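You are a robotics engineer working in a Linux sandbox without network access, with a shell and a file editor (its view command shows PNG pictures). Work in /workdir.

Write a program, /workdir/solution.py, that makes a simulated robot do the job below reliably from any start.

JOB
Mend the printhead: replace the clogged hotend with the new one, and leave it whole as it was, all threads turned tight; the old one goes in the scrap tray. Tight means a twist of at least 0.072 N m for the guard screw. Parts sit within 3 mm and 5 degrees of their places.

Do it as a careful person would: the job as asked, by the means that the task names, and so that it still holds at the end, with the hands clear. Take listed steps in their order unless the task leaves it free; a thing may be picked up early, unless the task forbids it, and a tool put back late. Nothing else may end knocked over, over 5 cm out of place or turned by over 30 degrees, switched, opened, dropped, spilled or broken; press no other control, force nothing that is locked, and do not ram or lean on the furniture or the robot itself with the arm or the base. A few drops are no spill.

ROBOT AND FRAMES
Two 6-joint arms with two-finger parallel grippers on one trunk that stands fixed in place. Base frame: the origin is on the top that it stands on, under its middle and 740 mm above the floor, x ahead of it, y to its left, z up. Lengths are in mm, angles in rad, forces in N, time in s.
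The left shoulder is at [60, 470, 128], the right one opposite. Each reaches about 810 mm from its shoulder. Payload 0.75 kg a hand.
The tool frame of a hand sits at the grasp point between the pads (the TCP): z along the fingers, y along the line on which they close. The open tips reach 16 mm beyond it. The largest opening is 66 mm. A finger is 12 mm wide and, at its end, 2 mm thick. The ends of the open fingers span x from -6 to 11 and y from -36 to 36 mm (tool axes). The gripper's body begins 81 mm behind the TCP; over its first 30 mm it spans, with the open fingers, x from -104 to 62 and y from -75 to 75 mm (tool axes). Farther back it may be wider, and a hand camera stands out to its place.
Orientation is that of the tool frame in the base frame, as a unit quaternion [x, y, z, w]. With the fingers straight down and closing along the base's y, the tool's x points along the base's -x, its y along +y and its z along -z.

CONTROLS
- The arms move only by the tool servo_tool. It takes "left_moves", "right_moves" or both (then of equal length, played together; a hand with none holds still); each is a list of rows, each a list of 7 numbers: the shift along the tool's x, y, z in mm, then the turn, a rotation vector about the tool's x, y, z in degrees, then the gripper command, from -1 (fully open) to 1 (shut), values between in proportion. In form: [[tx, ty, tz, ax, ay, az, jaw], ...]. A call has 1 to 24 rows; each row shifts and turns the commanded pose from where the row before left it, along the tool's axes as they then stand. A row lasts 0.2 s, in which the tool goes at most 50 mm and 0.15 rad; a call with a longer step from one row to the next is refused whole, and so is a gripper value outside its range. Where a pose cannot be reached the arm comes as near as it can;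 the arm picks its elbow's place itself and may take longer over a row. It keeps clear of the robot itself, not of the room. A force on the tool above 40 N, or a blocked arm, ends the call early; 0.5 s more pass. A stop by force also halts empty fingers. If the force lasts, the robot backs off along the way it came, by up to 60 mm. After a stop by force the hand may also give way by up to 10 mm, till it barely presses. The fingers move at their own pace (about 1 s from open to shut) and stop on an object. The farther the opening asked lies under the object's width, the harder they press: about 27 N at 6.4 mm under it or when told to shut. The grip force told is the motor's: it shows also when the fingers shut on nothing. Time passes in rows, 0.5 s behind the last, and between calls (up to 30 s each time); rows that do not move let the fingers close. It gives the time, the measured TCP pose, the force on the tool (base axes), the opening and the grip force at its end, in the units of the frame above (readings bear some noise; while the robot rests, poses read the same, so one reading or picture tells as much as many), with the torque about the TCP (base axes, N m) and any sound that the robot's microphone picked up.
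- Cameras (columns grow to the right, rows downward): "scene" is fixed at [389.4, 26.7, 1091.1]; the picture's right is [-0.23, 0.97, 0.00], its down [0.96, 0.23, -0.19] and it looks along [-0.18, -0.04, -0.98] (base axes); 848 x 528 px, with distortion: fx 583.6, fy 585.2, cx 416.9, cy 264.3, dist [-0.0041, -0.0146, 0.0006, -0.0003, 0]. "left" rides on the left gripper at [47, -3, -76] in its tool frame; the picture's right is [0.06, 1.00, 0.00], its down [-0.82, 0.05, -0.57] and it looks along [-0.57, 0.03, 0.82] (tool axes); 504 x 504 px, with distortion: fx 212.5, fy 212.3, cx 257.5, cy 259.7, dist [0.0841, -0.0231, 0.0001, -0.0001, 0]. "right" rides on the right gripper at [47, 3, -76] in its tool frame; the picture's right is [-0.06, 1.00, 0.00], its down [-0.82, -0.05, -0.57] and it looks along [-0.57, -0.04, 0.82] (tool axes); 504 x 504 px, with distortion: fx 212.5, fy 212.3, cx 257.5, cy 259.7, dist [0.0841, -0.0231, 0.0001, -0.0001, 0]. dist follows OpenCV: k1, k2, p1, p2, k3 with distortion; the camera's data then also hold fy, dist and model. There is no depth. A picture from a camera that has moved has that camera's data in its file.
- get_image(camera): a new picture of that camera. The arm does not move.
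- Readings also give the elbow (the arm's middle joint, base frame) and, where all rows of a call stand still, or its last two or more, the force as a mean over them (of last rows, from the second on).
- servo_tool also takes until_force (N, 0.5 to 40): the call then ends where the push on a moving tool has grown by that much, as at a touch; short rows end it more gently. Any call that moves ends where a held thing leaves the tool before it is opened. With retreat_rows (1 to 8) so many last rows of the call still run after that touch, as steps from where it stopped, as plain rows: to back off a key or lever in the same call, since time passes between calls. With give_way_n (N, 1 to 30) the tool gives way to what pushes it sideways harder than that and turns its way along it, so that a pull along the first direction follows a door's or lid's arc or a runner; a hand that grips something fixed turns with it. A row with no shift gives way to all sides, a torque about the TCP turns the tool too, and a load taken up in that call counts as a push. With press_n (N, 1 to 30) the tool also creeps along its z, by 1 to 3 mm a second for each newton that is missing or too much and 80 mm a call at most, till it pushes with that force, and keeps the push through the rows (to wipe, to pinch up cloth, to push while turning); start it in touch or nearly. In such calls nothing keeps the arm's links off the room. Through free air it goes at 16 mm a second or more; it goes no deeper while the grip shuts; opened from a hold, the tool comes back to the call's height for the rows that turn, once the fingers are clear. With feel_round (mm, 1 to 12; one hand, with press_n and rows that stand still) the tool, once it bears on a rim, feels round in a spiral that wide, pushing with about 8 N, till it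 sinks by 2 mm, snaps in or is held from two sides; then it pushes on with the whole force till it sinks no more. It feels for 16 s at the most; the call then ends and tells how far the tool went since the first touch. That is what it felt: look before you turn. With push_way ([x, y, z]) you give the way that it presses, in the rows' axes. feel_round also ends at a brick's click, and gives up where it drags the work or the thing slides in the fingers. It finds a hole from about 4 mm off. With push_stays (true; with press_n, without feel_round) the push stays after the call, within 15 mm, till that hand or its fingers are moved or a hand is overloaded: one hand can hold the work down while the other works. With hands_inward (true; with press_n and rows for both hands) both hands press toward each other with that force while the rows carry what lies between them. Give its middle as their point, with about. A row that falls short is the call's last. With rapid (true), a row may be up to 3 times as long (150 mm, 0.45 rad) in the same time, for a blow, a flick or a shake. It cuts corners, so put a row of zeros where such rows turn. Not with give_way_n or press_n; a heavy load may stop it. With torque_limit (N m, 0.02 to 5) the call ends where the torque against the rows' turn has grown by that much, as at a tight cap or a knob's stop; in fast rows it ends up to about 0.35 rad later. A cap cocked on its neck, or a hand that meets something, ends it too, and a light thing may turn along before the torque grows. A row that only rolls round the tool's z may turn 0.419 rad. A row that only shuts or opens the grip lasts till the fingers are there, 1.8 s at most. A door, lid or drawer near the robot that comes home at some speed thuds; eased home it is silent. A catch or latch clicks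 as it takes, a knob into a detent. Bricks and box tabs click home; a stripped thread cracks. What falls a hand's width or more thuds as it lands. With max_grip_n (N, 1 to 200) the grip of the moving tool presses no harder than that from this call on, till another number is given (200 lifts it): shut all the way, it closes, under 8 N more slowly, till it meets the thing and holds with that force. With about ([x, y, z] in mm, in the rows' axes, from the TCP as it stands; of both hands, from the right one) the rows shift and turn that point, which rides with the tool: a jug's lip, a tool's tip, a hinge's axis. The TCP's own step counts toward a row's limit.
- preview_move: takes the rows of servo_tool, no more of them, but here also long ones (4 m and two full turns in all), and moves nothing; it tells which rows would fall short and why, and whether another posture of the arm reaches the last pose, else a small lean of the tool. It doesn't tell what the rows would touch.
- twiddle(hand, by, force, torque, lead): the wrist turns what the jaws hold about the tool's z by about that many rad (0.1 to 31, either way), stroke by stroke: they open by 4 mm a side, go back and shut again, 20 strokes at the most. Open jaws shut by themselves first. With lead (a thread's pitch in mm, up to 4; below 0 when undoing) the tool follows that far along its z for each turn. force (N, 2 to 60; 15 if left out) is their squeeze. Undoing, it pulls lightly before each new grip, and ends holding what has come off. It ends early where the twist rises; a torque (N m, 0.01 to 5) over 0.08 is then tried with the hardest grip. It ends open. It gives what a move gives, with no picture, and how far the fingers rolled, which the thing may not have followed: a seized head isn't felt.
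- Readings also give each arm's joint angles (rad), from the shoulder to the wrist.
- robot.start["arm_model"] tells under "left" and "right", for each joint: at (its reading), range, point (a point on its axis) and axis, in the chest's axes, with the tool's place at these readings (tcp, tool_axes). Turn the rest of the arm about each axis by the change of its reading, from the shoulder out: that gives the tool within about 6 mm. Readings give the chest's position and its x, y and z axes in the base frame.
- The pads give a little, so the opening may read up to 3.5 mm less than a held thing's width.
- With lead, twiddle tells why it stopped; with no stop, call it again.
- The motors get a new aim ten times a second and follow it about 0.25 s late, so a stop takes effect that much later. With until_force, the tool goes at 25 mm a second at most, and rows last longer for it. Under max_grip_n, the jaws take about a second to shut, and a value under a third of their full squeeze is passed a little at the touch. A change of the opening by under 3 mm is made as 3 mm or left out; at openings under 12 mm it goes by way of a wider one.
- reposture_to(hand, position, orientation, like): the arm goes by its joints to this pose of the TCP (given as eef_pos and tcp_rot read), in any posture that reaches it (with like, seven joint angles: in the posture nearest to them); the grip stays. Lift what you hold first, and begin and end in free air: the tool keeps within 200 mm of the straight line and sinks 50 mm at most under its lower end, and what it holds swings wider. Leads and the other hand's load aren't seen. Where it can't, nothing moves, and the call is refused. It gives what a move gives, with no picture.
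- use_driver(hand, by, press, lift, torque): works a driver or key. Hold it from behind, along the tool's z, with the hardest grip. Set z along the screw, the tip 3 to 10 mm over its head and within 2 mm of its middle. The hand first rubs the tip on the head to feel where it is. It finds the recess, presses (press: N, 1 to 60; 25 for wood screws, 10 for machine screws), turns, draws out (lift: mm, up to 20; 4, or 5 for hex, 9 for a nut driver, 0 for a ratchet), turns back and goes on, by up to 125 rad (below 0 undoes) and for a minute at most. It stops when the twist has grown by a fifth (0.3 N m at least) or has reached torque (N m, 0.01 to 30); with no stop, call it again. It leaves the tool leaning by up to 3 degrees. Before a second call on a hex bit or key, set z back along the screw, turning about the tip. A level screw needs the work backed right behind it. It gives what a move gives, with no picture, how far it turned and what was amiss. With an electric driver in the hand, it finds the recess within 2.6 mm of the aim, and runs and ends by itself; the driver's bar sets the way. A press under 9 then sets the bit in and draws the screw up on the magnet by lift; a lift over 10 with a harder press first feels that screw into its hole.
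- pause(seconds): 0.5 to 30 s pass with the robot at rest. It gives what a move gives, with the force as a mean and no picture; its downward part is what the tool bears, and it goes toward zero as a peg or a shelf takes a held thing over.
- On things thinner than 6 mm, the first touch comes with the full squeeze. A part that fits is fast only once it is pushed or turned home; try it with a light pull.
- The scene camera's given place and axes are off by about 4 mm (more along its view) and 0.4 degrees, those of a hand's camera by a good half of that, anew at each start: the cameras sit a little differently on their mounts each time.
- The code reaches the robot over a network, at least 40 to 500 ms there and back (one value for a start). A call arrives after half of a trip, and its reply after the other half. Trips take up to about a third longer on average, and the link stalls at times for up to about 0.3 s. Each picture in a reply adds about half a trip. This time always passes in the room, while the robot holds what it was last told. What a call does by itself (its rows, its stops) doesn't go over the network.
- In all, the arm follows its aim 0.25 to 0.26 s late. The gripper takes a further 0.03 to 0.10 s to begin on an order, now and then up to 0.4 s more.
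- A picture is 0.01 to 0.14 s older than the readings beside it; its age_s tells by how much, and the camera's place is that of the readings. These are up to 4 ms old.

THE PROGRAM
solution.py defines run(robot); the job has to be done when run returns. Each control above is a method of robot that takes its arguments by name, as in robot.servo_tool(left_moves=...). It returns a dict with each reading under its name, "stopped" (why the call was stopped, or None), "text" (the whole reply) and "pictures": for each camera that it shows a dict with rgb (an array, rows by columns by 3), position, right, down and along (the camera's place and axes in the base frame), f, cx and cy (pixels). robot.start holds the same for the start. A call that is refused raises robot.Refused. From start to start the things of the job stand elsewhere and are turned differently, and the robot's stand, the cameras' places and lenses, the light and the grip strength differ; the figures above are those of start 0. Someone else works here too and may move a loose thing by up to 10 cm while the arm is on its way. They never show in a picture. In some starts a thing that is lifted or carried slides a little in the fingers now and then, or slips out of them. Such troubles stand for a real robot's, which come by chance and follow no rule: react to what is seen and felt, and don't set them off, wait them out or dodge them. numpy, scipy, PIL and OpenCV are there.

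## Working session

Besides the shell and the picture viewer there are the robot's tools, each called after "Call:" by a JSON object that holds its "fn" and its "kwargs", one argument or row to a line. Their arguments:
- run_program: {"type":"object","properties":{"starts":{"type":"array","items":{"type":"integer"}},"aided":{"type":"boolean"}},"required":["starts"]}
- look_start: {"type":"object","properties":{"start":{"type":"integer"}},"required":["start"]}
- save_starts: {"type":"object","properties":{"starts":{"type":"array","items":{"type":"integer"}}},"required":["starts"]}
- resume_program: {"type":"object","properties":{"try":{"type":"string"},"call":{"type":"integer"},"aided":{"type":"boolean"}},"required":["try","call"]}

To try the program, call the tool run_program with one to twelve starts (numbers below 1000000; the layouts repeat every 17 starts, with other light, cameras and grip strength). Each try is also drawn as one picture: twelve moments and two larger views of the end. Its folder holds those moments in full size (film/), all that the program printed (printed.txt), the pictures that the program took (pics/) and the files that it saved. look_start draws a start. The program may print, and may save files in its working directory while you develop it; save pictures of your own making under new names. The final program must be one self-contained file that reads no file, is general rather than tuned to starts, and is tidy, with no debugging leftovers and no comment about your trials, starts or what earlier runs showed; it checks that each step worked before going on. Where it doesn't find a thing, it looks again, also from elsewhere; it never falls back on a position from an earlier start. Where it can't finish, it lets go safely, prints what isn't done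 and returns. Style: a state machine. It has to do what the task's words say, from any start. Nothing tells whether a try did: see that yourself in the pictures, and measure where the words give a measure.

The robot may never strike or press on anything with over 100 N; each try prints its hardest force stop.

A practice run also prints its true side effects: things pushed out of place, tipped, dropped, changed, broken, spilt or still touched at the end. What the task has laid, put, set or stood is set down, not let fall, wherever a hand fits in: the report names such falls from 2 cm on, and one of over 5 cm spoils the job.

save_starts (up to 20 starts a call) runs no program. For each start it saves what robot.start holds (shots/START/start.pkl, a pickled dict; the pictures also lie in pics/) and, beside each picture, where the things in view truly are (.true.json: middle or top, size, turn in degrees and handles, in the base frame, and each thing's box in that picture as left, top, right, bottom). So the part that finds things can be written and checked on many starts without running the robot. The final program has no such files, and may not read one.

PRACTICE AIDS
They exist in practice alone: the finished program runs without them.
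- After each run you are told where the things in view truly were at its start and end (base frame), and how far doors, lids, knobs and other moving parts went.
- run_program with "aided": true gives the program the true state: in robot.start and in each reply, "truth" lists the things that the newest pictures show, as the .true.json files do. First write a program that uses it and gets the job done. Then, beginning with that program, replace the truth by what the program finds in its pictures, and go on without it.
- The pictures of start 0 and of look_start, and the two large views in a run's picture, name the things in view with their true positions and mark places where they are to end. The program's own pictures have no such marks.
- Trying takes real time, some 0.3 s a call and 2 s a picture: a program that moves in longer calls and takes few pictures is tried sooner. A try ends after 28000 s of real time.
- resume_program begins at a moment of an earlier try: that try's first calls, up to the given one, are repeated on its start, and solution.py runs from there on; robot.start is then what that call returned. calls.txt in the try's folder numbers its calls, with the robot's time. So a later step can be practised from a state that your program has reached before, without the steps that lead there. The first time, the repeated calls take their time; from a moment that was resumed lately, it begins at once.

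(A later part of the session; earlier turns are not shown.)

```bash
cd /workdir && cat src/60_job.py
```

```text
# --------------------------------------------------------------------------- the job

PAD = shift(-3.8, 0, 0)
BLOCK_TOP, DRIVER_REST, DRIVER_WIDTH, DRIVER_WEIGHT = 70.0, 6.0, 41.3, 4.5
SEATED = (0.4, 0.4, 0.4, 0.005, 0.005, 0.008)
JOLTED = (0.8, 0.8, 0.15, 0.002, 0.002, 0.015)
RETRY_OFFSETS = ((0, 0), (0, 0), (0.6, 0), (-0.6, 0), (0, 0.7), (0, -0.7), (1.2, 0), (-1.2, 0))


class Part(Thing):
    """A part of the printhead, and how it is handled.

    foot is its lowest height when seated, pinch where the fingertips take it, width what the jaws then read,
    and meets how far above its seat it first touches what guides it.
    """

    def __init__(self, name, shape, foot, pinch, yaw, width, opening, meets, leans=(0,)):
        super().__init__(name, shape, -foot)
        self.width, self.opening, self.meets = width, opening, meets
        self.lift = 66 - foot + 4 * (shape is GUARD)
        self.grasps = [downward(pinch, (yaw + turn) * DEG) @ spin(Y, lean * DEG) @ shift(0, 0, -TIP) @ PAD
                       for lean in leans for turn in (0, 180)]


class Screw(Thing):
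    def __init__(self, name, side):
        super().__init__(name, SCREW)
        self.seat, self.state = shift(POST_X, side * POST_Y), "as found"


class Job:
    """The state machine. Each state does one step, checks it, and names the next state."""

    def __init__(self, robot):
        self.robot = robot
        self.arms = [Arm(robot, "left"), Arm(robot, "right")]
        self.near, self.far = self.arms
        self.near.other, self.far.other = self.far, self.near
        self.nest, self.carriage = Thing("printhead", NEST), Thing("carriage", CARRIAGE)
        self.guard = Part("fan guard", GUARD, 50, (-26, 0, 51), 90, 51, 66, 7)
        self.duct = Part("fan duct", DUCT, 10, (-26, 0, 41.3), 90, 50.5, 66, 14)
        self.clamp = Part("neck clamp", CLAMP, 29.3, (-7, 0, 35), 90, 12.7, 30, 22)
        self.old = Part("clogged hotend", OLD_HOTEND, 12, (-29, 0, 18), 180, 20.8, 38, 7, (0, 20, -20, 38, -38))
        self.new = Part("new hotend", NEW_HOTEND, 12, (-29, 0, 18), 180, 20.8, 38, 7, (0, 20, -20, 38, -38))
        self.fan = Thing("small fan", FAN)
        self.screws = [Screw("left guard screw", 1), Screw("right guard screw", -1)]
        self.driver, self.block = Thing("electric driver", DRIVER, DRIVER_REST), Thing("tool block", BLOCK)
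        self.tray, self.leaflet = Thing("scrap tray", TRAY), Thing("leaflet", LEAFLET)
        self.driver.width = DRIVER_WIDTH
        self.bench = Bench(robot, self.arms, self.nest, [
            self.nest, self.carriage, self.old, self.new, self.clamp, self.duct, self.fan, self.guard, *self.screws,
            self.driver, self.block, self.tray, self.leaflet])
        self.room = None
        self.bar = self.bar_as_found = self.driver_home = None

    def run(self, state="survey"):
        failures = dict()
        while state:
            try:
                state = getattr(self, state)()
            except (Trouble, self.robot.Refused) as trouble:
                print(f"{state}: {trouble}")
                failures[state] = failures.get(state, 0) + 1
                if failures[state] > 4:
                    return self.give_up(state)
                self.recover()
        print("done")

    # ---- states

    def survey(self):
        """Lifts both hands, and finds the printhead and what stands in the way."""
        for arm in self.arms:
            self.rise(arm)
        self.bench.find(self.nest, shape=PRINTHEAD)
        self.carriage.put(self.nest.pose, self.nest, JOLTED)
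        for part in (self.old, self.clamp, self.duct, self.guard):
            part.put(self.nest.pose, self.carriage, SEATED)
        self.fan.put(self.nest.pose, self.duct, SEATED)
        for screw in self.screws:
            screw.put(self.nest.pose @ screw.seat, self.guard, SEATED)
        self.near, self.far = sorted(self.arms, key=lambda arm: norm(arm.shoulder - self.nest.middle))
        pictures = [self.bench.scene_picture()] + [arm.picture() for arm in self.arms]
        for thing in (self.leaflet, self.block, self.driver, self.tray, self.new):
            self.bench.spot(thing, pictures)
        return "calibrate"

    def calibrate(self):
        """Learns on the printhead what each arm's readings are off by, and then places all things anew."""
        guard = self.guard.middle
        self.near.stand_doubt = np.array([15, 15, 3, 0.003, 0.003, 0.02])
        self.learn_arm(self.near, [[self.near.facing(guard, turn + twist, tilt, distance + more) for more in (0, 40, 90) for twist in (0, -turn / 3)]
                                   for turn, tilt, distance in ((0, 0, 230), (85, 0, 160), (-85, 0, 160), (0, 25, 180))])
        change = self.near.anchor()
        self.bench.scene_change = change @ self.bench.scene_change
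        for thing in self.bench.things:
            thing.place = change @ thing.place if thing.on is None else thing.place
        self.near.stand_doubt = self.far.stand_doubt
        self.bench.travel(self.near, self.bench.perch(self.near))
        guard = self.guard.middle
        self.learn_arm(self.far, [[self.far.facing(guard, turn, tilt, distance) for distance in (210, 250, 300, 360) for turn in turns]
                                  for tilt, turns in ((15, (0, 20, -20)), (38, (0, 15, -15)), (25, (35, -35, 20, -20)))])
        self.look_round()
        for thing in (self.block, self.driver, self.tray, self.new):
            if thing.place is None:
                self.bench.find(thing)
        return "unscrew"

    def unscrew(self):
        self.work_screws("loose")
        return "guard_off"

    def guard_off(self):
        if self.guard.on is self.carriage:
            self.map_room()
            self.take(self.near, self.guard)
            if not self.draw_off(self.guard):
                for screw in self.screws:
                    screw.state = "as found"
                return "unscrew"
        self.park(self.guard)
        return "duct_off"

    def duct_off(self):
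        self.remove(self.duct)
        self.park(self.duct)
        return "clamp_off"

    def clamp_off(self):
        self.remove(self.clamp)
        self.park(self.clamp)
        return "old_out"

    def old_out(self):
        if self.old.on is self.carriage:
            self.map_room()
        self.remove(self.old)
        if self.old.on is self.near:
            self.hand_over(self.old, self.near, self.far, self.old.grasps)
        return "scrap"

    def scrap(self):
        """Sets the clogged hotend down in the tray."""
        bench, far, old = self.bench, self.far, self.old
        if old.on is not far:
            bench.travel(self.near, bench.perch(self.near))
            self.take(far, old)
            far.move(shift(0, 0, 45) @ far.pose)
            self.check_hold(far, old)
        for _ in range(3):
            frames = (self.tray.pose @ flat(x, y, yaw * DEG, 4 + old.rest) @ shift(32)
                      for x, y in ((0, 0), (12, 0), (-12, 0), (0, 8), (0, -8)) for yaw in range(0, 360, 30))
            options = sorted(([shift(0, 0, up) @ frame @ inverse(old.place) for up in (0, 70)] for frame in frames),
                             key=lambda poses: abs(far.joints(poses[0])[5]) // 0.9)
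            poses = bench.choose(far, options, opening=old.opening, ignore=[self.tray], table=False)
            if not poses:
                raise Trouble("no way into the scrap tray")
            bench.travel(far, poses[1])
            if bench.sight(far, self.tray):
                break
        self.lay(far, old, poses[0] @ old.place)
        old.put(old.pose, self.tray)
        if bench.observe(far, self.tray)[self.tray] < 0.4 or np.abs(apply(old.place, (-32, 0, 0))[:2]).max() > 40:
            raise Trouble("the clogged hotend is not seen to lie in the tray")
        bench.travel(far, bench.perch(far))
        return "fetch_new"

    def fetch_new(self):
        """Sees to it that the new hotend lies where the near hand can take it the right way round."""
        new, wanted = self.new, self.new.grasps[:1]
        holder = new.on if new.on in self.arms else None
        if not holder and self.grasp_for(self.near, new, new.pose, wanted, least=9) is None:
            holder = next((arm for arm in (self.near, self.far) if self.grasp_for(arm, new, new.pose, new.grasps, least=9) is not None), self.far)
            self.map_room()
            self.take(holder, new)
            holder.move(shift(0, 0, 35) @ holder.pose)
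        if holder:
            self.hand_over(new, holder, self.near, wanted)
            self.bench.travel(holder, self.bench.perch(holder))
        return "new_in"

    def new_in(self):
        if self.new.on is None and self.grasp_for(self.near, self.new, self.new.pose, self.new.grasps[:1]) is None:
            return "fetch_new"
        self.install(self.new, self.new.grasps[:1])
        return "clamp_on"

    def clamp_on(self):
        self.install(self.clamp)
        return "duct_on"

    def duct_on(self):
        self.install(self.duct)
        return "guard_on"

    def guard_on(self):
        self.install(self.guard)
        return "tighten"

    def tighten(self):
        self.work_screws("tight")
        return "finish"

    def finish(self):
        for arm in self.arms:
            self.bench.travel(arm, self.bench.perch(arm))
        return None

    # ---- getting one's bearings

    def rise(self, arm):
        """Leans the arm back, which lifts the hand out of whatever it is among, and takes it to its perch."""
        q = arm.joints(arm.read)
        leans = (q - np.array([0, lean, 0, 0, 0, 0]) for lean in np.arange(0.04, 0.8, 0.04))
        path = list(itertools.takewhile(lambda leant: arm.forward(leant)[2, 3] < 360, leans))
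        if path and not arm.follow(path, FULL_OPENING):
            raise Trouble(f"the {arm.side} hand was stopped on its way up")
        self.bench.travel(arm, self.bench.perch(arm), FULL_OPENING)

    def learn_arm(self, arm, views):
        """Looks at the printhead from one pose out of each list of views."""
        chosen = [poses[0] for poses in (self.bench.choose(arm, ([view] for view in options), good=45, least=20) for options in views) if poses]
        if not any(self.bench.travel(arm, view) and arm.calibrate_camera() for view in chosen):
            raise Trouble(f"the {arm.side} camera does not show its fingers")
        for view in chosen:
            self.bench.travel(arm, view)
            doubt = ((14, 0.07), (6, 0.04), (3, 0.015))[min(len(arm.sightings), 2)]
            self.bench.observe(arm, hand=doubt)
        if len(arm.sightings) < 2:
            raise Trouble(f"the {arm.side} camera does not show the printhead")

    def look_round(self):
        """Takes the free hands to their perches, and looks again for all that stands loose on the table."""
        free = [arm for arm in (self.far, self.near) if not self.bench.load(arm)]
        pictures = [arm.picture() for arm in free if self.bench.travel(arm, self.bench.perch(arm), FULL_OPENING, must=False)]
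        pictures.append(self.bench.scene_picture())
        for thing in self.bench.all:
            if thing.on is None and thing is not self.nest and (thing.place is not None or thing in (self.leaflet, self.tray, self.block, self.driver, self.new)):
                self.bench.spot(thing, pictures, None if thing.place is None else 150)

    def map_room(self):
        """Notes where the table is bare."""
        for arm in self.arms:
            self.bench.travel(arm, self.bench.perch(arm), FULL_OPENING)
        self.room = Room([arm.picture() for arm in self.arms] + [self.bench.scene_picture()])

    # ---- taking and laying parts

    def grasp_for(self, arm, part, frame, grasps, least=4):
        """The best of the grasps for a part that lies at frame, or None."""
        ignore = [part, arm.other] + [self.nest] * int(part.on is self.carriage)
        options = ([frame @ grasp, shift(0, 0, 45) @ frame @ grasp] for grasp in grasps)
        poses = self.bench.choose(arm, options, 16, least, ignore=ignore, opening=part.opening, table=False, laden=False)
        return poses and inverse(frame) @ poses[0]

    def take(self, arm, part, grasps=None):
        """Shuts the fingers on a part, where it sits or lies."""
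        bench, seated = self.bench, part.on is self.carriage
        grasps = sorted(grasps or part.grasps, key=lambda grasp: (round(tilt_of(grasp), 1), abs(arm.joints(part.pose @ grasp)[5]) > 2.2))
        for _ in range(4):
            grasp = self.grasp_for(arm, part, part.pose, grasps)
            if grasp is None:
                raise Trouble(f"the {arm.side} hand cannot get at the {part.name}")
            bench.travel(arm, shift(0, 0, 45) @ part.pose @ grasp, part.opening)
            if not seated:
                part.doubt = part.doubt + np.diag(ON_TABLE) ** 2
            if bench.observe(arm) if seated else bench.sight(arm, part):
                break
        arm.move(shift(0, 0, 17) @ part.pose @ grasp, 14)
        if not seated:
            part.loosen((1.5, 1.5, 1, 0.006, 0.006, 0.03))
        if bench.observe(arm, part)[part] < 0.45 and not seated:
            raise Trouble(f"the {part.name} is gone from under the hand")
        arm.settle(shift(0, 0, 15) @ part.pose @ grasp, 0.8, 3)
        arm.move(part.pose @ grasp, 6, touch=True)
        arm.settle(part.pose @ grasp, 0.5, 4, (1, 1, 1))
        if abs(arm.grip(0) - part.width) > 2.5:
            arm.grip(part.opening)
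            raise Trouble(f"the fingers did not shut on the {part.name} as they should")
        part.put(part.pose, arm, IN_HAND)

    def check_hold(self, arm, thing):
        """Makes sure that a thing is still in the fingers, and sees how it lies there now."""
        if arm.opening < thing.width - 4:
            raise Trouble(f"the {thing.name} has slipped from the fingers")
        for doubt in (IN_HAND, (5, 5, 5, 0.15, 0.15, 0.15)):
            thing.loosen(doubt)
            shares = self.bench.observe(arm, thing)
            if shares[thing] > 0.6:
                break
        return shares

    def raised(self, part):
        """How far a part is above its seat."""
        return apply(inverse(self.carriage.pose), part.middle)[2] - part.shape.mark[2]

    def draw_off(self, part):
        """Lifts a part that the fingers hold off the carriage, rocking it where it binds. If it won't come, lets go."""
        arm, start = self.near, self.near.pose
        posts = apply(self.carriage.pose, (POST_X, 0, 42))
        rockings = [(X, 2.5), (Z, 1.5), (X, 2.5), (Y, 2)] if part is not self.guard else []
        for height in (8, part.meets + 4):
            arm.move(shift(0, 0, height) @ start, 2.5, touch=True)
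            for axis, angle in rockings:
                if arm.pose[2, 3] - start[2, 3] > height - 2.7:
                    break
                turns = [spin(self.carriage.pose[:3, :3] @ axis, side * angle * DEG) for side in (1, 1, 1, -1, -1, -1) * 2 + (0, 0)]
                arm.follow([arm.joints(arm.reading_for(shift(0, 0, height) @ about(posts, turn) @ start)) for turn in turns], touch=True)
< truncated lines 311-354 >
.../ 2 + 8), TIP) for side in (1, -1)])
        footprint = np.vstack([part.shape.points, apply(inverse(part.place), fingers)])
        waiting = [thing.middle[:2] for thing in (self.new, self.old) if thing.on is None]
        cells = grid(np.arange(-150, 450, 15), np.arange(-420, 421, 15))
        cells = cells[self.room(cells) > 14]

        def options():
            for cell in cells[np.argsort(np.linalg.norm(cells - towards, axis=1))][:500]:
                for yaw in yaws:
                    frame = flat(*cell, yaw, part.rest) @ shift(-part.grasps[0][0, 3])
                    points = apply(frame, footprint)
                    if self.room(points).min() > 13 and all(np.linalg.norm(points[:, :2] - other, axis=1).min() > 75 for other in waiting):
                        poses = [shift(0, 0, up) @ frame @ inverse(part.place) for up in (0, 50)]
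                        if all(map(arm.reaches, poses)) and suits(frame):
                            yield poses

        poses = self.bench.choose(arm, options(), 26, 8, opening=part.opening, table=False)
        if not poses:
            raise Trouble(f"no room on the table for the {part.name}")
        return poses[0] @ part.place

    def park(self, part):
        if part.on is self.near:
            side = unit(self.near.shoulder[:2] - self.nest.middle[:2])
            yaws = yaw_of(self.nest.pose) + np.array([0, 45, -45, 90, -90]) * DEG
            self.lay(self.near, part, self.free_spot(self.near, part, self.guard_place[:2] + 130 * side, yaws))
            self.bench.sight(self.near, part)

    @property
    def guard_place(self):
        return apply(self.nest.pose, GUARD.mark)

    def hand_over(self, part, giver, taker, grasps):
        """Lays a hotend down where the taker can get at it by one of the grasps."""
        def suits(frame):
            return self.grasp_for(taker, part, frame, grasps, least=14) is not None

        yaws = yaw_of(part.pose) + np.array([0, 45, -45, 90, -90, 135, -135, 180]) * DEG
        self.lay(giver, part, self.free_spot(giver, part, (self.nest.middle[0], 0), yaws, suits))
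        self.bench.sight(giver, part)

    # ---- putting parts in

    def install(self, part, grasps=None):
        """Takes a part from the table and lowers it onto its seat."""
        arm, bench = self.near, self.bench
        if part.on is not arm:
            self.take(arm, part, grasps)
            arm.move(shift(0, 0, 30) @ arm.pose, 10)

        def aim(height, offset=(0, 0)):
            return self.carriage.pose @ shift(*offset, height) @ inverse(part.place)

        bench.travel(arm, aim(part.lift + 6))
        self.check_hold(arm, part)
        arm.move(aim(part.meets + 6), 10)
        for offset in RETRY_OFFSETS:
            self.check_hold(arm, part)
            point = apply(part.place, (POST_X, 0, part.shape.mark[2] - 3))
            arm.settle(aim(part.meets + 2.5, offset), 0.5, 4, (1, 1, 0.4), point)
            bench.observe(arm, part)
            arm.settle(aim(part.meets + 2.5, offset), 0.3, 7, (1, 1, 0.2), point)
            height, before = self.raised(part), np.inf
            while height > 0.6 and before - height > 1.2:
                arm.move(aim(max(height - 5.5, -2.5), offset), 2, touch=True)
                height, before = self.raised(part), height
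            if height < part.meets - 4:
                break
            arm.move(aim(part.meets + 4), 4)
        else:
            raise Trouble(f"the {part.name} does not find its seat")
        self.let_go(arm, part, self.carriage.pose, self.carriage)
        self.check_seated(part)

    def check_seated(self, part):
        self.carriage.loosen(JOLTED)
        part.loosen((1, 1, 2.5, 0.03, 0.03, 0.02))
        share = self.bench.observe(self.near, part)[part]
        if share < 0.55 or self.raised(part) > 1.8 or tilt_of(part.place) > 3 * DEG:
            raise Trouble(f"the {part.name} does not sit right")
        part.put(self.carriage.pose, self.carriage, SEATED)

    # ---- the electric driver

    def work_screws(self, wanted):
        if any(screw.state != wanted for screw in self.screws):
            self.take_driver()
            self.set_bar(wanted == "tight")
            for screw in sorted(self.screws, key=lambda screw: norm(screw.middle - self.far.shoulder)):
                if screw.state != wanted:
                    self.turn_screw(screw, wanted)
        if self.driver.on is self.far:
            self.set_bar(self.bar_as_found)
            self.stow_driver()

    def over(self, screw, height, turn=0.0):
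        """The driver's pose with its tip so high over a screw's head."""
        point = screw.middle + Z * height
        return flat(*point[:2], self.far.heading(point) - np.pi / 2 + turn, point[2])

    def read_bar(self, picture):
        """Sees toward which side the bar's red end points, and whether it sticks out."""
        frame = inverse(picture.camera) @ self.driver.pose
        bars = list(itertools.product((1, -1), (False, True)))
        nudged = [frame @ shift(x, 0, z) for x in (0, -1, 1) for z in (0, -1, 1)]
        self.bar = max(bars, key=lambda bar: contrast(picture, bar_shape(*bar), nudged, 1.6).max())

    def take_driver(self):
        bench, far, driver = self.bench, self.far, self.driver
        if driver.on is far:
            return
        holds = [leaning((0, 0, 146), np.pi / 2, tilt * DEG) for tilt in (36, 40, 44, 48)]
        hold = next((hold for hold in holds if all(far.reaches(self.over(screw, 35) @ hold) for screw in self.screws)), holds[-1])
        for _ in range(4):
            ways = sorted((driver.pose, driver.pose @ spin(Z, np.pi)), key=lambda way: -way[:2, 1] @ (driver.middle - far.shoulder)[:2])
            poses = bench.choose(far, ([way @ hold @ shift(0, 0, -back) for back in (0, 75)] for way in ways), 8, 0, ignore=[driver], opening=FULL_OPENING)
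            if not poses:
                raise Trouble("the far hand cannot get at the driver")
            driver.put(poses[0] @ inverse(hold), doubt=(5, 5, 2, 0.03, 0.03, 0.08))
            bench.travel(far, poses[1], FULL_OPENING)
            if bench.sight(far, driver):
                break
        far.move(driver.pose @ hold @ shift(0, 0, -38), 14)
        driver.loosen((2, 2, 1.5, 0.02, 0.02, 0.04))
        self.block.put(flat(*apply(driver.pose, (0, 0, 60))[:2], yaw_of(self.block.pose)))
        picture = far.picture()
        if bench.observe(far, driver, self.block, picture=picture)[driver] < 0.5:
            raise Trouble("the driver is gone from before the hand")
        self.read_bar(picture)
        self.bar_as_found = self.bar[1] if self.bar_as_found is None else self.bar_as_found
        self.driver_home = inverse(self.block.pose) @ flat(*self.block.pose[:2, 3], yaw_of(driver.pose))
        far.move(driver.pose @ hold, 10, touch=True)
        far.settle(driver.pose @ hold, 0.8, 4)
        if abs(far.grip(0) - driver.width) > 3:
            far.grip(FULL_OPENING)
            raise Trouble("the fingers did not shut on the driver as they should")
        driver.put(driver.pose, far)
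        far.weight, start = DRIVER_WEIGHT, far.pose
        for height, step in ((10, 3), (35, 8), (62, 8), (BLOCK_TOP + 24, 13)):
            far.move(shift(0, 0, height) @ start, step)
        self.check_hold(far, driver)

    def stow_driver(self):
        bench, far, driver, block = self.bench, self.far, self.driver, self.block

        def aim(height, x=0, y=0):
            return block.pose @ self.driver_home @ shift(x, y, height) @ inverse(driver.place)

        for _ in range(3):
            poses = bench.choose(far, ([aim(BLOCK_TOP + 26, x, y)] for y in (-62, -45) for x in (22, -22)), 14, 0)
            bench.travel(far, poses[0] if poses else aim(BLOCK_TOP + 26))
            self.check_hold(far, driver)
            block.loosen(ON_TABLE)
            if bench.sight(far, block):
                break
        far.move(aim(BLOCK_TOP + 16), 14)
        tip = driver.place[:3, 3]
        for x, y in ((0, 0), (0, 3.5), (0, -3.5), (3.5, 0), (-3.5, 0), (0, 7), (0, -7)):
            far.move(aim(BLOCK_TOP + 6, x, y), 5)
            far.settle(aim(BLOCK_TOP + 5, x, y), 0.7, 4, (1, 1, 0.3), tip)
            far.move(aim(BLOCK_TOP - 6, x, y), 3, touch=True)
            if driver.pose[2, 3] < block.pose[2, 3] + BLOCK_TOP - 3:
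                break
        else:
            raise Trouble("the driver does not find its hole")
        for height in (BLOCK_TOP - 16, 14, DRIVER_REST - 1):
            far.move(aim(height, x, y), 7 if height > 10 else 3, touch=True)
            if driver.pose[2, 3] > block.pose[2, 3] + height + 6:
                raise Trouble("the driver does not go into its hole")
        far.weight = 0.0
        far.ease()
        far.grip(FULL_OPENING)
        driver.put(level(driver.pose, DRIVER_REST), doubt=(3, 3, 2, 0.03, 0.03, 0.05))
        far.move(far.pose @ shift(0, 0, -75), 14)
        bench.sight(far, driver)

    def set_bar(self, driving):
        """Pinches the bar's end in with the near hand, while the far hand holds the driver out to it."""
        bench, near, far, driver = self.bench, self.near, self.far, self.driver
        if self.bar[1] == driving:
            return
        side = -self.bar[0] if driving else self.bar[0]
        pinch = leaning((3 * side, -5, 109), -np.pi / 2, 70 * DEG) @ spin(Z, -side * 14 * DEG) @ shift(0, 0, -TIP) @ PAD
        yaw = far.heading(near.shoulder) - np.pi / 2
        stations = [flat(x, y, yaw, z) @ spin(X, 15 * DEG) @ shift(0, 0, -102)
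                    for z in (260, 300) for x in (170, 140, 210, 250) for y in (0, 40, -40)]
        near_gap = bench.clearance(near, [far], FULL_OPENING)
        fitting = [station for station in stations
                   if all(near.reaches(tool) and near_gap(near.joints(tool)) > MARGIN for tool in (station @ pinch, station @ pinch @ shift(0, 0, -70)))]
        bench.travel(near, bench.perch(near), FULL_OPENING)
        poses = bench.choose(far, ([station @ inverse(driver.place)] for station in fitting))
        if not poses:
            raise Trouble("no room to switch the driver")
        bench.travel(far, poses[0])
        self.check_hold(far, driver)
        bench.travel(near, driver.pose @ pinch @ shift(0, 0, -70), meet=True)
        for back, doubt in ((32, (5, 5, 5, 0.03, 0.03, 0.03)), (0, (2, 2, 2, 0.02, 0.02, 0.02))):
            driver.loosen(doubt)
            if bench.observe(near, driver)[driver] < 0.45:
                raise Trouble("the near camera does not show the driver")
            near.move(driver.pose @ pinch @ shift(0, 0, -back), 10)
            near.settle(driver.pose @ pinch @ shift(0, 0, -back), 0.8, 4, (1, 1, 1))
        for force in (8, 18, 32):
            if near.grip(0, max_grip_n=force) < 47.5 or "click" in near.heard:
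                break
        near.grip(FULL_OPENING, max_grip_n=200)
        near.move(near.pose @ shift(0, 0, -70), 14)
        driver.loosen(IN_HAND)
        picture = near.picture()
        bench.observe(near, driver, picture=picture)
        self.read_bar(picture)
        bench.travel(near, bench.perch(near), meet=True)
        self.check_hold(far, driver)
        if self.bar[1] != driving:
            raise Trouble("the driver's bar did not switch")

    def turn_screw(self, screw, wanted):
        """Sets the bit into a screw under the eyes of both hands, and pushes, which makes the driver run."""
        bench, near, far, driver = self.bench, self.near, self.far, self.driver
        hovers = ([self.over(screw, 24, turn * DEG) @ inverse(driver.place)] for turn in (0, 10, -10, 20, -20))
        poses = bench.choose(far, hovers, ignore=[self.nest, near])
        if not poses:
            raise Trouble(f"the driver does not reach the {screw.name}")
        turn = yaw_of(poses[0] @ driver.place) - yaw_of(self.over(screw, 0))

        def aim(height):
            return self.over(screw, height, turn) @ inverse(driver.place)

        def watch(view):
            bench.travel(near, view, FULL_OPENING, meet=True)
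            if bench.observe(near, driver, screw)[driver] < 0.45:
                raise Trouble("the near camera does not show the bit")

        bench.travel(far, poses[0])
        self.check_hold(far, driver)
        far.move(aim(12), 6)
        pairs = ([near.facing(screw.middle, side + swing, tilt, distance, 33) for side in (40, -40)]
                 for swing in (0, 20, -20, 40, -40) for distance in (235, 265) for tilt in (22, 12))
        views = bench.choose(near, pairs, 18, 8)
        if not views:
            raise Trouble(f"no clear view of the {screw.name}")
        for _ in range(5):
            views.sort(key=lambda view: norm(view[:3, 3] - near.pose[:3, 3]))
            driver.loosen((2, 2, 2, 0.01, 0.01, 0.01))
            watch(views[0])
            watch(views[1])
            ran = self.set_bit(screw, aim) and self.run_driver(wanted)
            far.dip(-9, driver.place[:3, 3])
            far.move(aim(14), 4)
            self.check_hold(far, driver)
            height = self.screw_height(screw)
            if ran and (height > THREAD - 1.3 if wanted == "loose" else height < 1.3):
                screw.state = wanted
                far.move(aim(24), 7)
                return
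        raise Trouble(f"the {screw.name} does not turn {wanted}")

    def set_bit(self, screw, aim):
        """Lowers the bit lightly onto a screw. Tells whether it came to stand in the recess."""
        far, driver = self.far, self.driver
        far.move(far.hover(aim(-1), 7, driver.place[:3, 3]), 2)
        for within in (1.0, 0.6):
            self.bench.observe(self.near, driver)
            tip = driver.place[:3, 3]
            far.settle(far.hover(aim(-1), 7, tip), within, 6, (1, 1, 0.2), tip, (1, 4, 5))
        far.dip(driver.pose[2, 3] - screw.middle[2] + 5, tip)
        miss = driver.pose[:3, 3] - screw.middle
        return norm(miss[:2]) < 2 and -3.7 < miss[2] < 1.5

    def run_driver(self, wanted):
        """Pushes on the driver till the bit has gone the length of the thread and goes no farther."""
        start, gone = self.driver.pose[:3, 3], []
        for _ in self.far.press([4, 8] + [13] * 16):
            way = self.driver.pose[:3, 3] - start
            if norm(way[:2]) > 5:
                return False
            gone.append(way[2] if wanted == "loose" else -way[2])
            if len(gone) > 8 and gone[-1] - gone[-4] < 0.4:
                break
        return True

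    def screw_height(self, screw):
        """Sees how far a screw stands above its tight place."""
        screw.loosen((0.5, 0.5, 3, 0.003, 0.003, 0.003))
        self.bench.observe(self.near, screw)
        return apply(inverse(self.carriage.pose), screw.middle)[2] - HEAD_TOP

    # ---- when a step fails

    def recover(self):
        raise SystemExit

    def give_up(self, state):
        pass


def run(robot):
    Job(robot).run()
```

```bash
cd /workdir && sed -n 305,358p src/60_job.py; cat src/50_bench.py
```

```text
            arm.move(shift(0, 0, height) @ start, 2.5, touch=True)
            for axis, angle in rockings:
                if arm.pose[2, 3] - start[2, 3] > height - 2.7:
                    break
                turns = [spin(self.carriage.pose[:3, :3] @ axis, side * angle * DEG) for side in (1, 1, 1, -1, -1, -1) * 2 + (0, 0)]
                arm.follow([arm.joints(arm.reading_for(shift(0, 0, height) @ about(posts, turn) @ start)) for turn in turns], touch=True)
            self.carriage.loosen((0.8, 0.8, 1.5, 0.02, 0.02, 0.015))
            self.check_hold(arm, part)
            stuck = self.carriage.place[2, 3] > 1.5 or tilt_of(self.carriage.place) > 0.025 or self.raised(part) < height - 4.5
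            self.carriage.place = level(self.carriage.place, 0)
            self.carriage.loosen(JOLTED)
            if stuck:
                arm.move(shift(0, 0, 1) @ start, 3, touch=True)
                self.let_go(arm, part, self.carriage.pose, self.carriage)
                return False
        arm.move(shift(0, 0, part.lift) @ start, 8)
        self.check_hold(arm, part)
        return True

    def remove(self, part):
        if part.on is self.carriage:
            self.take(self.near, part)
            if not self.draw_off(part):
                raise Trouble(f"the {part.name} does not come off")

    def let_go(self, arm, part, frame, on=None):
        arm.ease()
        arm.grip(part.opening)
        part.put(frame, on, SEATED if on is self.carriage else ON_TABLE)
        arm.move(shift(0, 0, 45) @ arm.pose, 12)

    def lay(self, arm, part, frame):
        """Sets a part down at a level pose, feeling for the ground."""
        def aim(height):
            return shift(0, 0, height) @ frame @ inverse(part.place)

        self.bench.travel(arm, aim(45))
        self.check_hold(arm, part)
        arm.move(aim(7), 13)
        for height in (-2, -4.5, -7):
            arm.move(aim(height), 2.5, touch=True)
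            if arm.pose[2, 3] - aim(height)[2, 3] > 1.8:
                break
        if arm.pose[2, 3] - aim(0)[2, 3] > 5:
            raise Trouble(f"something is in the way under the {part.name}")
        self.let_go(arm, part, level(part.pose, frame[2, 3]))

    def free_spot(self, arm, part, towards, yaws, suits=lambda frame: True):
        """A place on the bare table, as near to a point as may be, for the part that a hand holds."""
        fingers = np.array([(0, side * (part.opening / 2 + 8), TIP) for side in (1, -1)])
        footprint = np.vstack([part.shape.points, apply(inverse(part.place), fingers)])
        waiting = [thing.middle[:2] for thing in (self.new, self.old) if thing.on is None]
        cells = grid(np.arange(-150, 450, 15), np.arange(-420, 421, 15))
        cells = cells[self.room(cells) > 14]


# --------------------------------------------------------------------------- the bench: what is where

MARGIN = 22.0
ON_TABLE = (3, 3, 1.5, 0.01, 0.01, 0.05)
IN_HAND = (1.5, 1.5, 1.5, 0.03, 0.03, 0.03)


def apart(these, those):
    """The least gap between two sets of balls."""
    return (np.linalg.norm(these[:, None, :3] - those[:, :3], axis=2) - these[:, 3:] - those[:, 3]).min()


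class Thing:
    """A thing, where it is (in the base frame, or on a hand or another thing) and how well that is known."""

    def __init__(self, name, shape, rest=0.0):
        self.name, self.shape, self.rest = name, shape, rest
        self.on = self.place = None
        self.loosen(ON_TABLE)

    @property
    def pose(self):
        return self.place if self.on is None else self.on.pose @ self.place

    @property
    def middle(self):
        return apply(self.pose, self.shape.mark)

    def put(self, frame, on=None, doubt=ON_TABLE):
        self.on, self.place = on, frame if on is None else inverse(on.pose) @ frame
        self.loosen(doubt)

    def loosen(self, doubt):
        self.doubt = np.diag(np.square(doubt, dtype=float))

    def rides(self, *carriers):
        return self in carriers or self.on in carriers or (isinstance(self.on, Thing) and self.on.rides(*carriers))


class Room:
    """A map, made from pictures, of how far each spot lies from anything but bare table."""

    CORNER, STEP = np.array([-200.0, -480.0]), 4.0

    def __init__(self, pictures):
        xs, ys = (np.arange(low, high, self.STEP) for low, high in zip(self.CORNER, (500, 480)))
        cells = grid(xs, ys, [0.0]).reshape(len(xs), len(ys), 3)
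        central = (np.abs(cells[..., 0] - 120) < 170) & (np.abs(cells[..., 1]) < 350)
        bare = np.zeros(central.shape, bool)
        for picture in pictures:
            shown = picture.shows(cells) & (apply(inverse(picture.camera), cells)[..., 2] > 30)
            colour = sample(picture.log, picture.pixels(cells)) @ np.transpose([PALE, GREEN, BRIGHT])
            off = np.abs(colour - np.median(colour[shown & central], axis=0))
            bare |= shown & (off < (0.17, 0.07, 0.6)).all(2)
        self.map = cv2.distanceTransform(np.uint8(np.pad(bare[1:-1, 1:-1], 1)), cv2.DIST_L2, 5) * self.STEP

    def __call__(self, points):
        return sample(self.map, ((points[:, :2] - self.CORNER) / self.STEP)[:, ::-1])


class Bench:
    """Keeps track of the things, looks for them, and leads the arms among them."""

    def __init__(self, robot, arms, nest, things):
        self.robot, self.arms, self.nest, self.all = robot, arms, nest, things
        self.scene_change = np.eye(4)

    @property
    def things(self):
        return [thing for thing in self.all if thing.place is not None]

    # ---- looking

    def scene_picture(self):
        picture = Picture(self.robot.get_image(camera="scene")["pictures"]["scene"])
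        picture.camera = self.scene_change @ picture.camera
        return picture

    def observe(self, arm, *subjects, picture=None, hand=(1.2, 0.006)):
        """Fits the subjects, what they carry and, if the printhead is near, the hand's pose to a picture of the hand.

        Gives for each thing the share of its outline that was where the fit has it.
        """
        picture = picture or arm.picture()
        tool, to_camera = arm.pose, inverse(picture.camera)
        near_nest = norm(picture.camera[:3, 3] - self.nest.middle) < 340 and picture.shows(self.nest.pose[None, :3, 3])[0]
        drawn = [thing for thing in self.things if thing.rides(*subjects, *[self.nest] * int(near_nest))
                 and (thing.shape is not SCREW or thing in subjects)]
        roots = {arm: np.diag(np.repeat(hand, 3))} if near_nest else {}
        roots.update({thing: np.linalg.cholesky(thing.doubt + np.diag([0.08] * 3 + [0.001] * 3) ** 2)
                      for thing in drawn if thing is not self.nest})
        slots = {item: slice(6 * k, 6 * k + 6) for k, item in enumerate(roots)}
        hands = {other: other.pose for other in self.arms}

        def change(item, x):
            return from_twist(roots[item] @ x[slots[item]]) if item in roots else np.eye(4)

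        def pose_at(item, x):
            if isinstance(item, Arm):
                return hands[item] @ change(item, x)
            own = item.place @ about(item.shape.mark, change(item, x))
            return own if item.on is None else pose_at(item.on, x) @ own

        def scene(x):
            view = inverse(pose_at(arm, x) @ arm.mount)
            return [(thing.shape, view @ pose_at(thing, x)) for thing in drawn]

        start = np.zeros(6 * len(roots))
        for item, root in roots.items():
            shape, frame = (PRINTHEAD, self.nest.pose) if item is arm else (item.shape, item.pose)
            width = np.linalg.norm(root * np.array([1, 1, 1, 50, 50, 50])[:, None], 2)
            if width > 2.0:
                view = inverse(pose_at(arm, start) @ arm.mount)

                def frame_at(x):
                    if item is arm:
                        return inverse(tool @ from_twist(root @ x) @ arm.mount) @ frame
                    return view @ frame @ about(shape.mark, from_twist(root @ x))

                start[slots[item]] = scatter(picture, shape, frame_at, width)
        blockers = [(thing.shape, to_camera @ thing.pose) for thing in self.things if thing not in drawn]
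        fit = Fit(picture, scene, np.ones(len(start)), (7, 5, 3, 2, 1.5), start, blockers)
        shares = {thing: fit.hits[k] / max(fit.shown[k], 8) for k, thing in enumerate(drawn)}
        if near_nest and shares[self.nest] > 0.45 and fit.hits[drawn.index(self.nest)] > 20:
            arm.sighted(pose_at(arm, fit.x), roots[arm] @ fit.covariance[:6, :6] @ roots[arm].T)
        for thing in drawn:
            if thing in roots and shares[thing] > 0.45:
                thing.place = thing.place @ about(thing.shape.mark, change(thing, fit.x))
                thing.doubt = roots[thing] @ fit.covariance[slots[thing], slots[thing]] @ roots[thing].T
        return shares

    def spot(self, thing, pictures, span=None, shape=None, sure=0.5):
        """Searches pictures for a thing on the table, everywhere or within span of its last place."""
        region = () if span is None else (thing.middle[:2], (span, span))
        found = []
        for picture in pictures:
            found += [pair for pair in search(picture, shape or thing.shape, thing.rest, *region) if pair[0] > sure][:1]
            if found and found[-1][0] > sure + 0.15:
                break
        if found:
            thing.put(level(max(found, key=lambda pair: pair[0])[1], thing.rest), doubt=(8, 8, 2, 0.01, 0.01, 0.12))
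        return bool(found)

    def lookouts(self):
        """Pictures from the scene camera, then from the free hands at one lookout after the other."""
        yield self.scene_picture()
        for radius, turn in ((230, 0), (330, 0.45), (330, -0.4), (230, 0.9)):
            for arm in self.arms:
                if not self.load(arm) and self.travel(arm, self.perch(arm, radius, turn), must=False):
                    yield arm.picture()

    def find(self, thing, **options):
        if not self.spot(thing, self.lookouts(), **options):
            raise Trouble(f"the {thing.name} is not to be seen")

    def sight(self, arm, thing):
        """Brings a thing on the table up to date from where the hand is. Tells whether it was about where it should be."""
        picture, before = arm.picture(), thing.pose
        if self.observe(arm, thing, picture=picture)[thing] < 0.55:
            if not self.spot(thing, [picture], 140):
                raise Trouble(f"the {thing.name} is not where it was")
            return False
        return norm(thing.middle - apply(before, thing.shape.mark)) < 8 and abs(wrap(yaw_of(thing.pose) - yaw_of(before))) < 0.12

    # ---- moving among the things

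    def load(self, arm):
        return [thing for thing in self.things if thing.rides(arm)]

    def carried(self, arm):
        """Points all over what a hand holds, in the tool's frame."""
        into = inverse(arm.pose)
        return np.vstack([np.zeros((0, 3))] + [apply(into @ thing.pose, thing.shape.points) for thing in self.load(arm)])

    def bulk(self, arm, q, opening=None, carried=None):
        """What a hand holds, the hand and its forearm at joint angles q, as balls."""
        carried = self.carried(arm) if carried is None else carried
        return np.vstack([np.c_[apply(arm.forward(q), carried), np.full(len(carried), 1.0)], arm.balls(q, opening)])

    def clearance(self, arm, ignore=(), opening=None, table=True, laden=True):
        """A function that gives, for joint angles, the least gap between the arm with its load and all else."""
        carried = self.carried(arm) if laden else np.zeros((0, 3))
        obstacles = [(MAST, np.eye(4))] + [(thing.shape, inverse(thing.pose)) for thing in self.things
                                           if not thing.rides(arm, *ignore)]
        other = arm.other
        other_q = other.joints(other.pose)
        others = np.vstack([other.trunk_balls(other_q)] + [other.balls(other_q)] * (other not in ignore))

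        def gap(q):
            balls = self.bulk(arm, q, opening, carried)
            gaps = [(shape.distance(apply(into, balls[:, :3])) - balls[:, 3]).min() for shape, into in obstacles]
            low = balls if table else balls[balls[:, 3] > 20]
            return min(*gaps, apart(balls, others), apart(balls[:-7], arm.trunk_balls(q)), (low[:, 2] - low[:, 3]).min())

        return gap

    def choose(self, arm, options, good=MARGIN, least=4.0, **settings):
        """Of lists of poses, the first that the arm reaches with a good gap, or else the one with the best gap."""
        gap, best = self.clearance(arm, **settings), (least, None)
        for poses in options:
            if all(arm.reaches(tool) for tool in poses):
                room = min(gap(arm.joints(tool)) for tool in poses)
                if room >= good:
                    return poses
                if room > best[0]:
                    best = room, poses
        return best[1]

    def perch(self, arm, radius=230, turn=0.0):
        """A pose high over the arm's own side of the table, from which its camera overlooks the middle."""
        heading = arm.heading((200, 0)) - turn * np.sign(arm.heading((200, 0)))
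        return leaning((*(arm.shoulder[:2] + radius * np.array([np.cos(heading), np.sin(heading)])), 330), heading, 0)

    def travel(self, arm, target, opening=None, must=True, meet=False):
        """Takes the hand to a true pose by a way that keeps clear of everything.

        Unless the two are to meet, the other hand first goes to its perch if it is in the way.
        """
        other = arm.other
        if not meet:
            theirs = other.balls(other.joints(other.pose))
            way = np.linspace(arm.joints(arm.pose), arm.joints(target), 6)[1:]
            if min(apart(self.bulk(arm, q), theirs) for q in way) < MARGIN / 2 and other.pose[2, 3] < 320:
                self.travel(other, self.perch(other), meet=True)
        ends = [arm.pose, target]
        start, goal = (arm.joints(tool) for tool in ends)
        gap = self.clearance(arm, opening=max(arm.opening, opening or 0))
        end_gaps = [gap(start), gap(goal)]

        def raised(tool, height, inward):
            pull = unit(np.r_[arm.shoulder[:2] - tool[:2, 3], 0])
            places = (shift(*(pull * way + Z * (height - tool[2, 3]))) @ tool for way in range(inward, inward + 200, 20))
            return arm.joints(next((place for place in places if arm.reaches(place)), tool))

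        def steps(a, b):
            way = norm(arm.forward(a)[:3, 3] - arm.forward(b)[:3, 3])
            count = int(max(way / 28, np.abs(b - a)[:5].max() / 0.09, abs(b - a)[5] / 0.12)) + 1
            return list(np.linspace(a, b, count + 1)[1:]) if np.abs(b - a).max() > 1e-4 else []

        top, best = max(tool[2, 3] for tool in ends), (-np.inf, None, 0)
        for rise, inward in ((None, 0), (0, 0), (30, 0), (70, 0), (30, 90), (130, 0), (130, 90), (200, 0), (200, 120), (280, 120)):
            stops = [start] + [raised(tool, top + rise, inward) for tool in ends if rise is not None] + [goal]
            path = [q for a, b in zip(stops, stops[1:]) for q in steps(a, b)] or [goal]
            gaps = np.array([gap(q) for q in path])
            places = np.array([arm.forward(q)[:3, 3] for q in path])
            needs = [end_gap + 0.25 * np.linalg.norm(places - tool[:3, 3], axis=1) for end_gap, tool in zip(end_gaps, ends)]
            spare = (gaps - np.minimum(np.min(needs, axis=0), MARGIN)).min()
            if spare > best[0]:
                best = spare, path, gaps.min()
            if spare > -3:
                break
        spare, path, least = best
        if not arm.reaches(target) or (spare < -3 and least < 4) or (end_gaps[1] < 10 and not must):
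            if must:
                raise Trouble(f"the {arm.side} hand has no clear way")
            return False
        offsets = np.linspace(arm.joints(arm.read) - start, arm.joints(arm.reading_for(target)) - goal, len(path) + 1)[1:]
        if not arm.follow(np.array(path) + offsets, opening):
            raise Trouble(f"the {arm.side} hand was stopped: " + arm.reply["stopped"])
        return True
```

```bash
cd /workdir && cat src/10_geometry.py src/30_shapes.py
```

```text
import itertools

import cv2
import numpy as np
from scipy.spatial.transform import Rotation

# --------------------------------------------------------------------------- geometry
# Poses are 4 x 4 matrices; lengths are in mm and angles in rad.

X, Y, Z = np.eye(3)
DEG = np.pi / 180


def pose(position=(0, 0, 0), turn=(0, 0, 0)):
    """A pose from a position and a rotation (a rotation vector or a matrix)."""
    out = np.eye(4)
    turn = np.asarray(turn, float)
    out[:3, :3] = turn if turn.ndim == 2 else cv2.Rodrigues(turn)[0]
    out[:3, 3] = position
    return out


def shift(x=0.0, y=0.0, z=0.0):
    return pose((x, y, z))


def spin(axis, angle):
    return pose(turn=np.asarray(axis, float) * angle)


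def inverse(frame):
    return pose(-frame[:3, :3].T @ frame[:3, 3], frame[:3, :3].T)


def apply(frame, points):
    return np.asarray(points, float) @ frame[:3, :3].T + frame[:3, 3]


def turn_of(frame):
    return Rotation.from_matrix(frame[:3, :3]).as_rotvec()


def twist_of(frame):
    return np.r_[frame[:3, 3], turn_of(frame)]


def from_twist(twist):
    return pose(twist[:3], twist[3:])


def yaw_of(frame):
    return np.arctan2(frame[1, 0], frame[0, 0])


def tilt_of(frame):
    return np.arccos(min(1.0, abs(frame[2, 2])))


def wrap(angle):
    return (angle + np.pi) % (2 * np.pi) - np.pi


def norm(vector):
    return float(np.linalg.norm(vector))


def unit(vectors):
    return vectors / (np.linalg.norm(vectors, axis=-1, keepdims=True) + 1e-12)


def flat(x, y, yaw=0.0, z=0.0):
    """The pose of a thing that stands level."""
    return pose((x, y, z), Z * yaw)


def downward(position, yaw):
    """A tool pose with the fingers straight down and the camera's side toward yaw."""
    return pose(position, Z * yaw) @ spin(X, np.pi)


def leaning(position, heading, tilt):
    """A tool pose whose fingers lean from straight down toward a heading, the camera below them."""
    return downward(position, heading + np.pi) @ spin(Y, -tilt)


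def about(point, change):
    """A change of pose made about a point."""
    return shift(*point) @ change @ shift(*np.negative(point))


def level(frame, height):
    """The level pose that is nearest to frame."""
    return flat(frame[0, 3], frame[1, 3], yaw_of(frame), height)


class Trouble(Exception):
    """A step did not work."""


# --------------------------------------------------------------------------- what the things look like
# The printhead's frame lies on the table under the carriage's middle, x from the nozzle to the motor.
# Each part is described where it sits in that frame.

POST_X, POST_Y = -7.0, 30.0
HEAD_TOP, THREAD = 61.0, 4.0
TIP = 16.0


def nest_edges(eye):
    return [outline(rectangle(-71.5, 71.5, -47.5, 47.5, 6), 5.7, 12.5, eye, TEAL),
            outline(hole(rectangle(-67.2, 67.2, -43, 43, 8)), None, 12.5, eye, TEAL),
            outline(rectangle(-80, 80, -65.9, 65.9, 10), 0, 3.7, eye, PALE)]


def carriage_edges(eye):
    rows = [outline(circle(41.1, 0, 7.85, 16), 40.9, 40.9, eye, DARK),
            outline(rectangle(-9.8, -3.9, -12.1, 12.1, 2.5, 1.5), 10.8, None, eye, ORANGE)]
    for side in (1, -1):
        rows += [outline(circle(POST_X, side * 29.9, 2.33, 10), 53.5, 53.5, eye, DARK),
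                 cylinder((POST_X, side * 29.9, 15), (POST_X, side * 29.9, 29), 7.05, eye, BRIGHT),
                 outline(rectangle(-9.8, -3.9, *sorted((side * 6.8, side * 12.1)), 1.5, 1.2), None, 27.3, eye, ORANGE)]
    return rows


def post_holes(top, eye, colour):
    return [outline(hole(circle(POST_X, side * POST_Y, 4.25)), None, top, eye, colour) for side in (1, -1)]


def guard_edges(eye):
    return [outline(rectangle(-52, 0, -38, 38, 3.5, 7), 54.3, 57, eye, YELLOW),
            outline(hole(circle(-29, 0, 17.8, 24)), 54.3, 57, eye, YELLOW)]


def duct_edges(eye):
    ring = rectangle(-52.1, 0.1, -38.1, 38.1, 3.5, 6.5)
    beside_rim = (ring[:, 2] < 0) & (np.abs(ring[:, 1]) < 24)
    return [outline(ring[~beside_rim], 39.4, 43.5, eye, GREEN)] + post_holes(43.5, eye, GREEN)


def fan_edges(eye):
    return [outline(circle(-29, 0, 6.87, 16), 52.5, 52.5, eye, BRIGHT)]


def clamp_edges(eye):
    return [outline(rectangle(-14.1, 0.1, -37.7, 37.7, 2.5, 4), 31.3, 39.5, eye, RED)] + post_holes(39.5, eye, RED)


def hotend_shape(block_colour, fin_colour):
    def hotend_edges(eye):
        return [silhouette((-58, -45, -10.25, 10.25, 12, 34), 2.6, eye, block_colour, 1.7),
                cylinder((-39, 0, 23), (-18, 0, 23), 10, eye, fin_colour),
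                cylinder((-11, 0, 23), (-2, 0, 23), 6.5, eye, fin_colour)]

    boxes = [(-57, -46, -9, 9, 13, 33), (-42, -15, -8, 8, 13, 34), (-15, 0, -5, 5, 17, 30), (-65, -58, -4, 4, 19, 27)]
    return Shape(hotend_edges, boxes, (-51.5, 0, 28), block_colour, 3.0)


def screw_edges(eye):
    return [outline(circle(0, 0, 3.8, 20), HEAD_TOP - 2.2, HEAD_TOP - 0.9, eye, STEEL)]


def driver_edges(eye):
    """The electric driver: its frame lies at the bit's tip, z up its axis, x along its way bar."""
    rows = [silhouette((-20.6, 20.6, -20.3, 20.3, 111.7, 219.4), 4.7, eye, GREEN),
            cylinder((0, 0, 8), (0, 0, 76), 3.1, eye, ANY), cylinder((0, 0, 93), (0, 0, 96), 14.4, eye, DARK, 1.5)]
    if abs(eye[1]) > 45:
        pad = rectangle(-12.85, 12.85, 126, 189.5, 4)
        outward = np.c_[pad[:, 2], np.zeros(len(pad)), pad[:, 3]]
        points = np.c_[pad[:, 0], np.full(len(pad), np.sign(eye[1]) * 21.5), pad[:, 1]]
        rows.append(edges(points, outward, np.cross(outward, Y), (0.3, -1.0, 0.2)))
    return rows


def bar_shape(red_side, red_out):
    """The driver's way bar, with its red end toward the given side of x. With that end out, it drives screws in."""
    def bar_edges(eye):
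        ends = ((red_side, 30 if red_out else 20, RED), (-red_side, 20 if red_out else 30, GREEN))
        return [silhouette((*sorted((side * 12, side * length)), -5, 5, 98, 106), 0.5, eye, colour, 1.5) for side, length, colour in ends]

    return Shape(bar_edges, [(-14, 14, -12, 12, 90, 111)], (0, 0, 102))


def block_edges(eye):
    """The tool block: its frame lies under the electric driver's hole, y toward the hand screwdriver."""
    ring = rectangle(-35, 35, -52.5, 137.5, 8)
    return [cylinder((0, 83.5, 128), (0, 83.5, 184), 15, eye, YELLOW, 4),
            outline(ring, 70, 70, eye, (0.8, 0.8, 0.4)), outline(ring, 0, None, eye, DARK),
            outline(circle(0, 0, 5.1, 14), 70, 70, eye, DARK)]


def tray_edges(eye):
    return [outline(rectangle(-64, 64, -54, 54, 6), 0, 26, eye, RED)]


def leaflet_edges(eye):
    """The leaflet: its frame lies at the middle of its page's foot, x toward its back."""
    ring = rectangle(0, 297, -210, 210, 12)
    page = np.array([(0.451, 0, 0.892), Y])
    return [edges(ring[:, :2] @ page, ring[:, 2:] @ page, ring[:, :1:-1] @ page, WHITE)]


NEST = Shape(nest_edges, [(-79, 79, -65, 65, 0, 3), (-66, 66, -42, 42, 0, 10)])
CARRIAGE = Shape(carriage_edges, [(19, 64, -22, 22, 12, 41), (1, 20, -19, 19, 12, 33), (32, 50, -28, -21, 12, 36),
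                                  (-13, -1, 24, 36, 12, 32), (-13, -1, -36, -24, 12, 32),
                                  (-11, -3, 26, 34, 32, 53), (-11, -3, -34, -26, 32, 53)])
GUARD = Shape(guard_edges, [(-52, 0, -38, 38, 54, 57)], (-26, 0, 57), YELLOW)
DUCT = Shape(duct_edges, [(-52, 0, -38, 38, 40, 43.5), (-50, -17, -21, 21, 10, 40)], (-26, 0, 44), GREEN)
FAN = Shape(fan_edges, [(-49, -9, -20, 20, 44, 53)], (-29, 0, 53))
CLAMP = Shape(clamp_edges, [(-14, 0, -37, 37, 32, 39.5)], (-7, 0, 40), RED, 3.0)
NEW_HOTEND = hotend_shape(BLUE, PALE)
OLD_HOTEND = hotend_shape(DARK, DARK)
SCREW = Shape(screw_edges, [(-3, 3, -3, 3, 58, HEAD_TOP)], (0, 0, HEAD_TOP), STEEL)
PRINTHEAD = Shape(lambda eye: nest_edges(eye) + guard_edges(eye),
                  [(-52, 0, -38, 38, 54, 57), (-52, 0, -36, 36, 32, 44), (-64, 64, -22, 22, 10, 41), (-79, 79, -65, 65, 0, 3)],
                  GUARD.mark, YELLOW, 6.0)
DRIVER = Shape(driver_edges, [(-19, 19, -19, 19, 111, 219), (-10, 10, -10, 10, 82, 110), (-2, 2, -2, 2, 0, 82)],
               (0, 0, 165), GREEN, 6.0)
BLOCK = Shape(block_edges, [(-34, 34, -52, 137, 0, 69), (-11, 11, 72, 95, 70, 196)], (0, 83.5, 155), YELLOW, 6.0)
MAST = Shape(lambda eye: [], [(-42, 42, -42, 42, 0, 95)] + [(-0.29 * z - 22, -0.29 * z + 22, -19, 19, z + 70, z + 115)
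                                                            for z in range(20, 600, 45)])
TRAY = Shape(tray_edges, [(-65, 65, -55, 55, 0, 4), (-64, -61, -54, 54, 0, 25), (61, 64, -54, 54, 0, 25),
                          (-64, 64, -54, -51, 0, 25), (-64, 64, 51, 54, 0, 25)], (0, 0, 10), RED, 8.0)
LEAFLET = Shape(leaflet_edges, [(0.505 * z + 8, 193 - 0.2 * z, -209, 209, 0, z + 14) for z in np.linspace(0, 250, 11)],
                (67, 0, 132), WHITE, 16.0)


def finger_lines(opening):
    """For each finger, in the tool's frame: the corners of its outline as the hand's camera sees it."""
    corners = np.array([(13.67, 13.45, -10), (8.87, 0.69, TIP), (8.87, 0, TIP), (-1.25, -0.05, TIP), (-10.58, 2.52, -10)])
    return [(corners + (0, opening / 2, 0)) * (1, side, 1) for side in (1, -1)]


def finger_shape(opening):
    rows = []
    for corners, side in zip(finger_lines(opening), (1, -1)):
        for first, outward, shares in ((0, X, np.linspace(0, 0.9, 14)), (2, -Y * side, np.linspace(0.2, 0.8, 8)),
                                       (3, -Y * side, np.linspace(0.1, 1.3, 14))):
            way = corners[first + 1] - corners[first]
            rows.append(edges(corners[first] + shares[:, None] * way, outward, unit(way), DARK))
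    return Shape(lambda eye: rows)


def blank_fingers(picture, mount, opening):
    """Marks what the fingers and the gripper hide in a hand camera's picture."""
    hidden = np.zeros(picture.clear.shape, np.uint8)
    for corners, side in zip(finger_lines(opening), (1, -1)):
        back, far = corners[1] + 2.6 * (corners[0] - corners[1]), corners[3] + 3 * (corners[4] - corners[3])
        knuckle = np.array([(29, opening / 2 + 4, -45), (29, 95, -45), (-25, 95, -62), (-25, opening / 2 + 4, -62)])
        for polygon in ([back, corners[1], corners[3], far, far + (0, side * 90, 0)], knuckle * (1, side, 1)):
            dense = np.vstack([np.linspace(a, b, 12) for a, b in zip(polygon, np.roll(polygon, -1, 0))])
            cv2.fillPoly(hidden, [np.round(picture.project(apply(inverse(mount), dense))).astype(np.int32)], 1)
    hidden[int(0.93 * len(hidden)):] = 1
    picture.clear[cv2.dilate(hidden, np.ones((7, 7), np.uint8)) > 0] = 0
```

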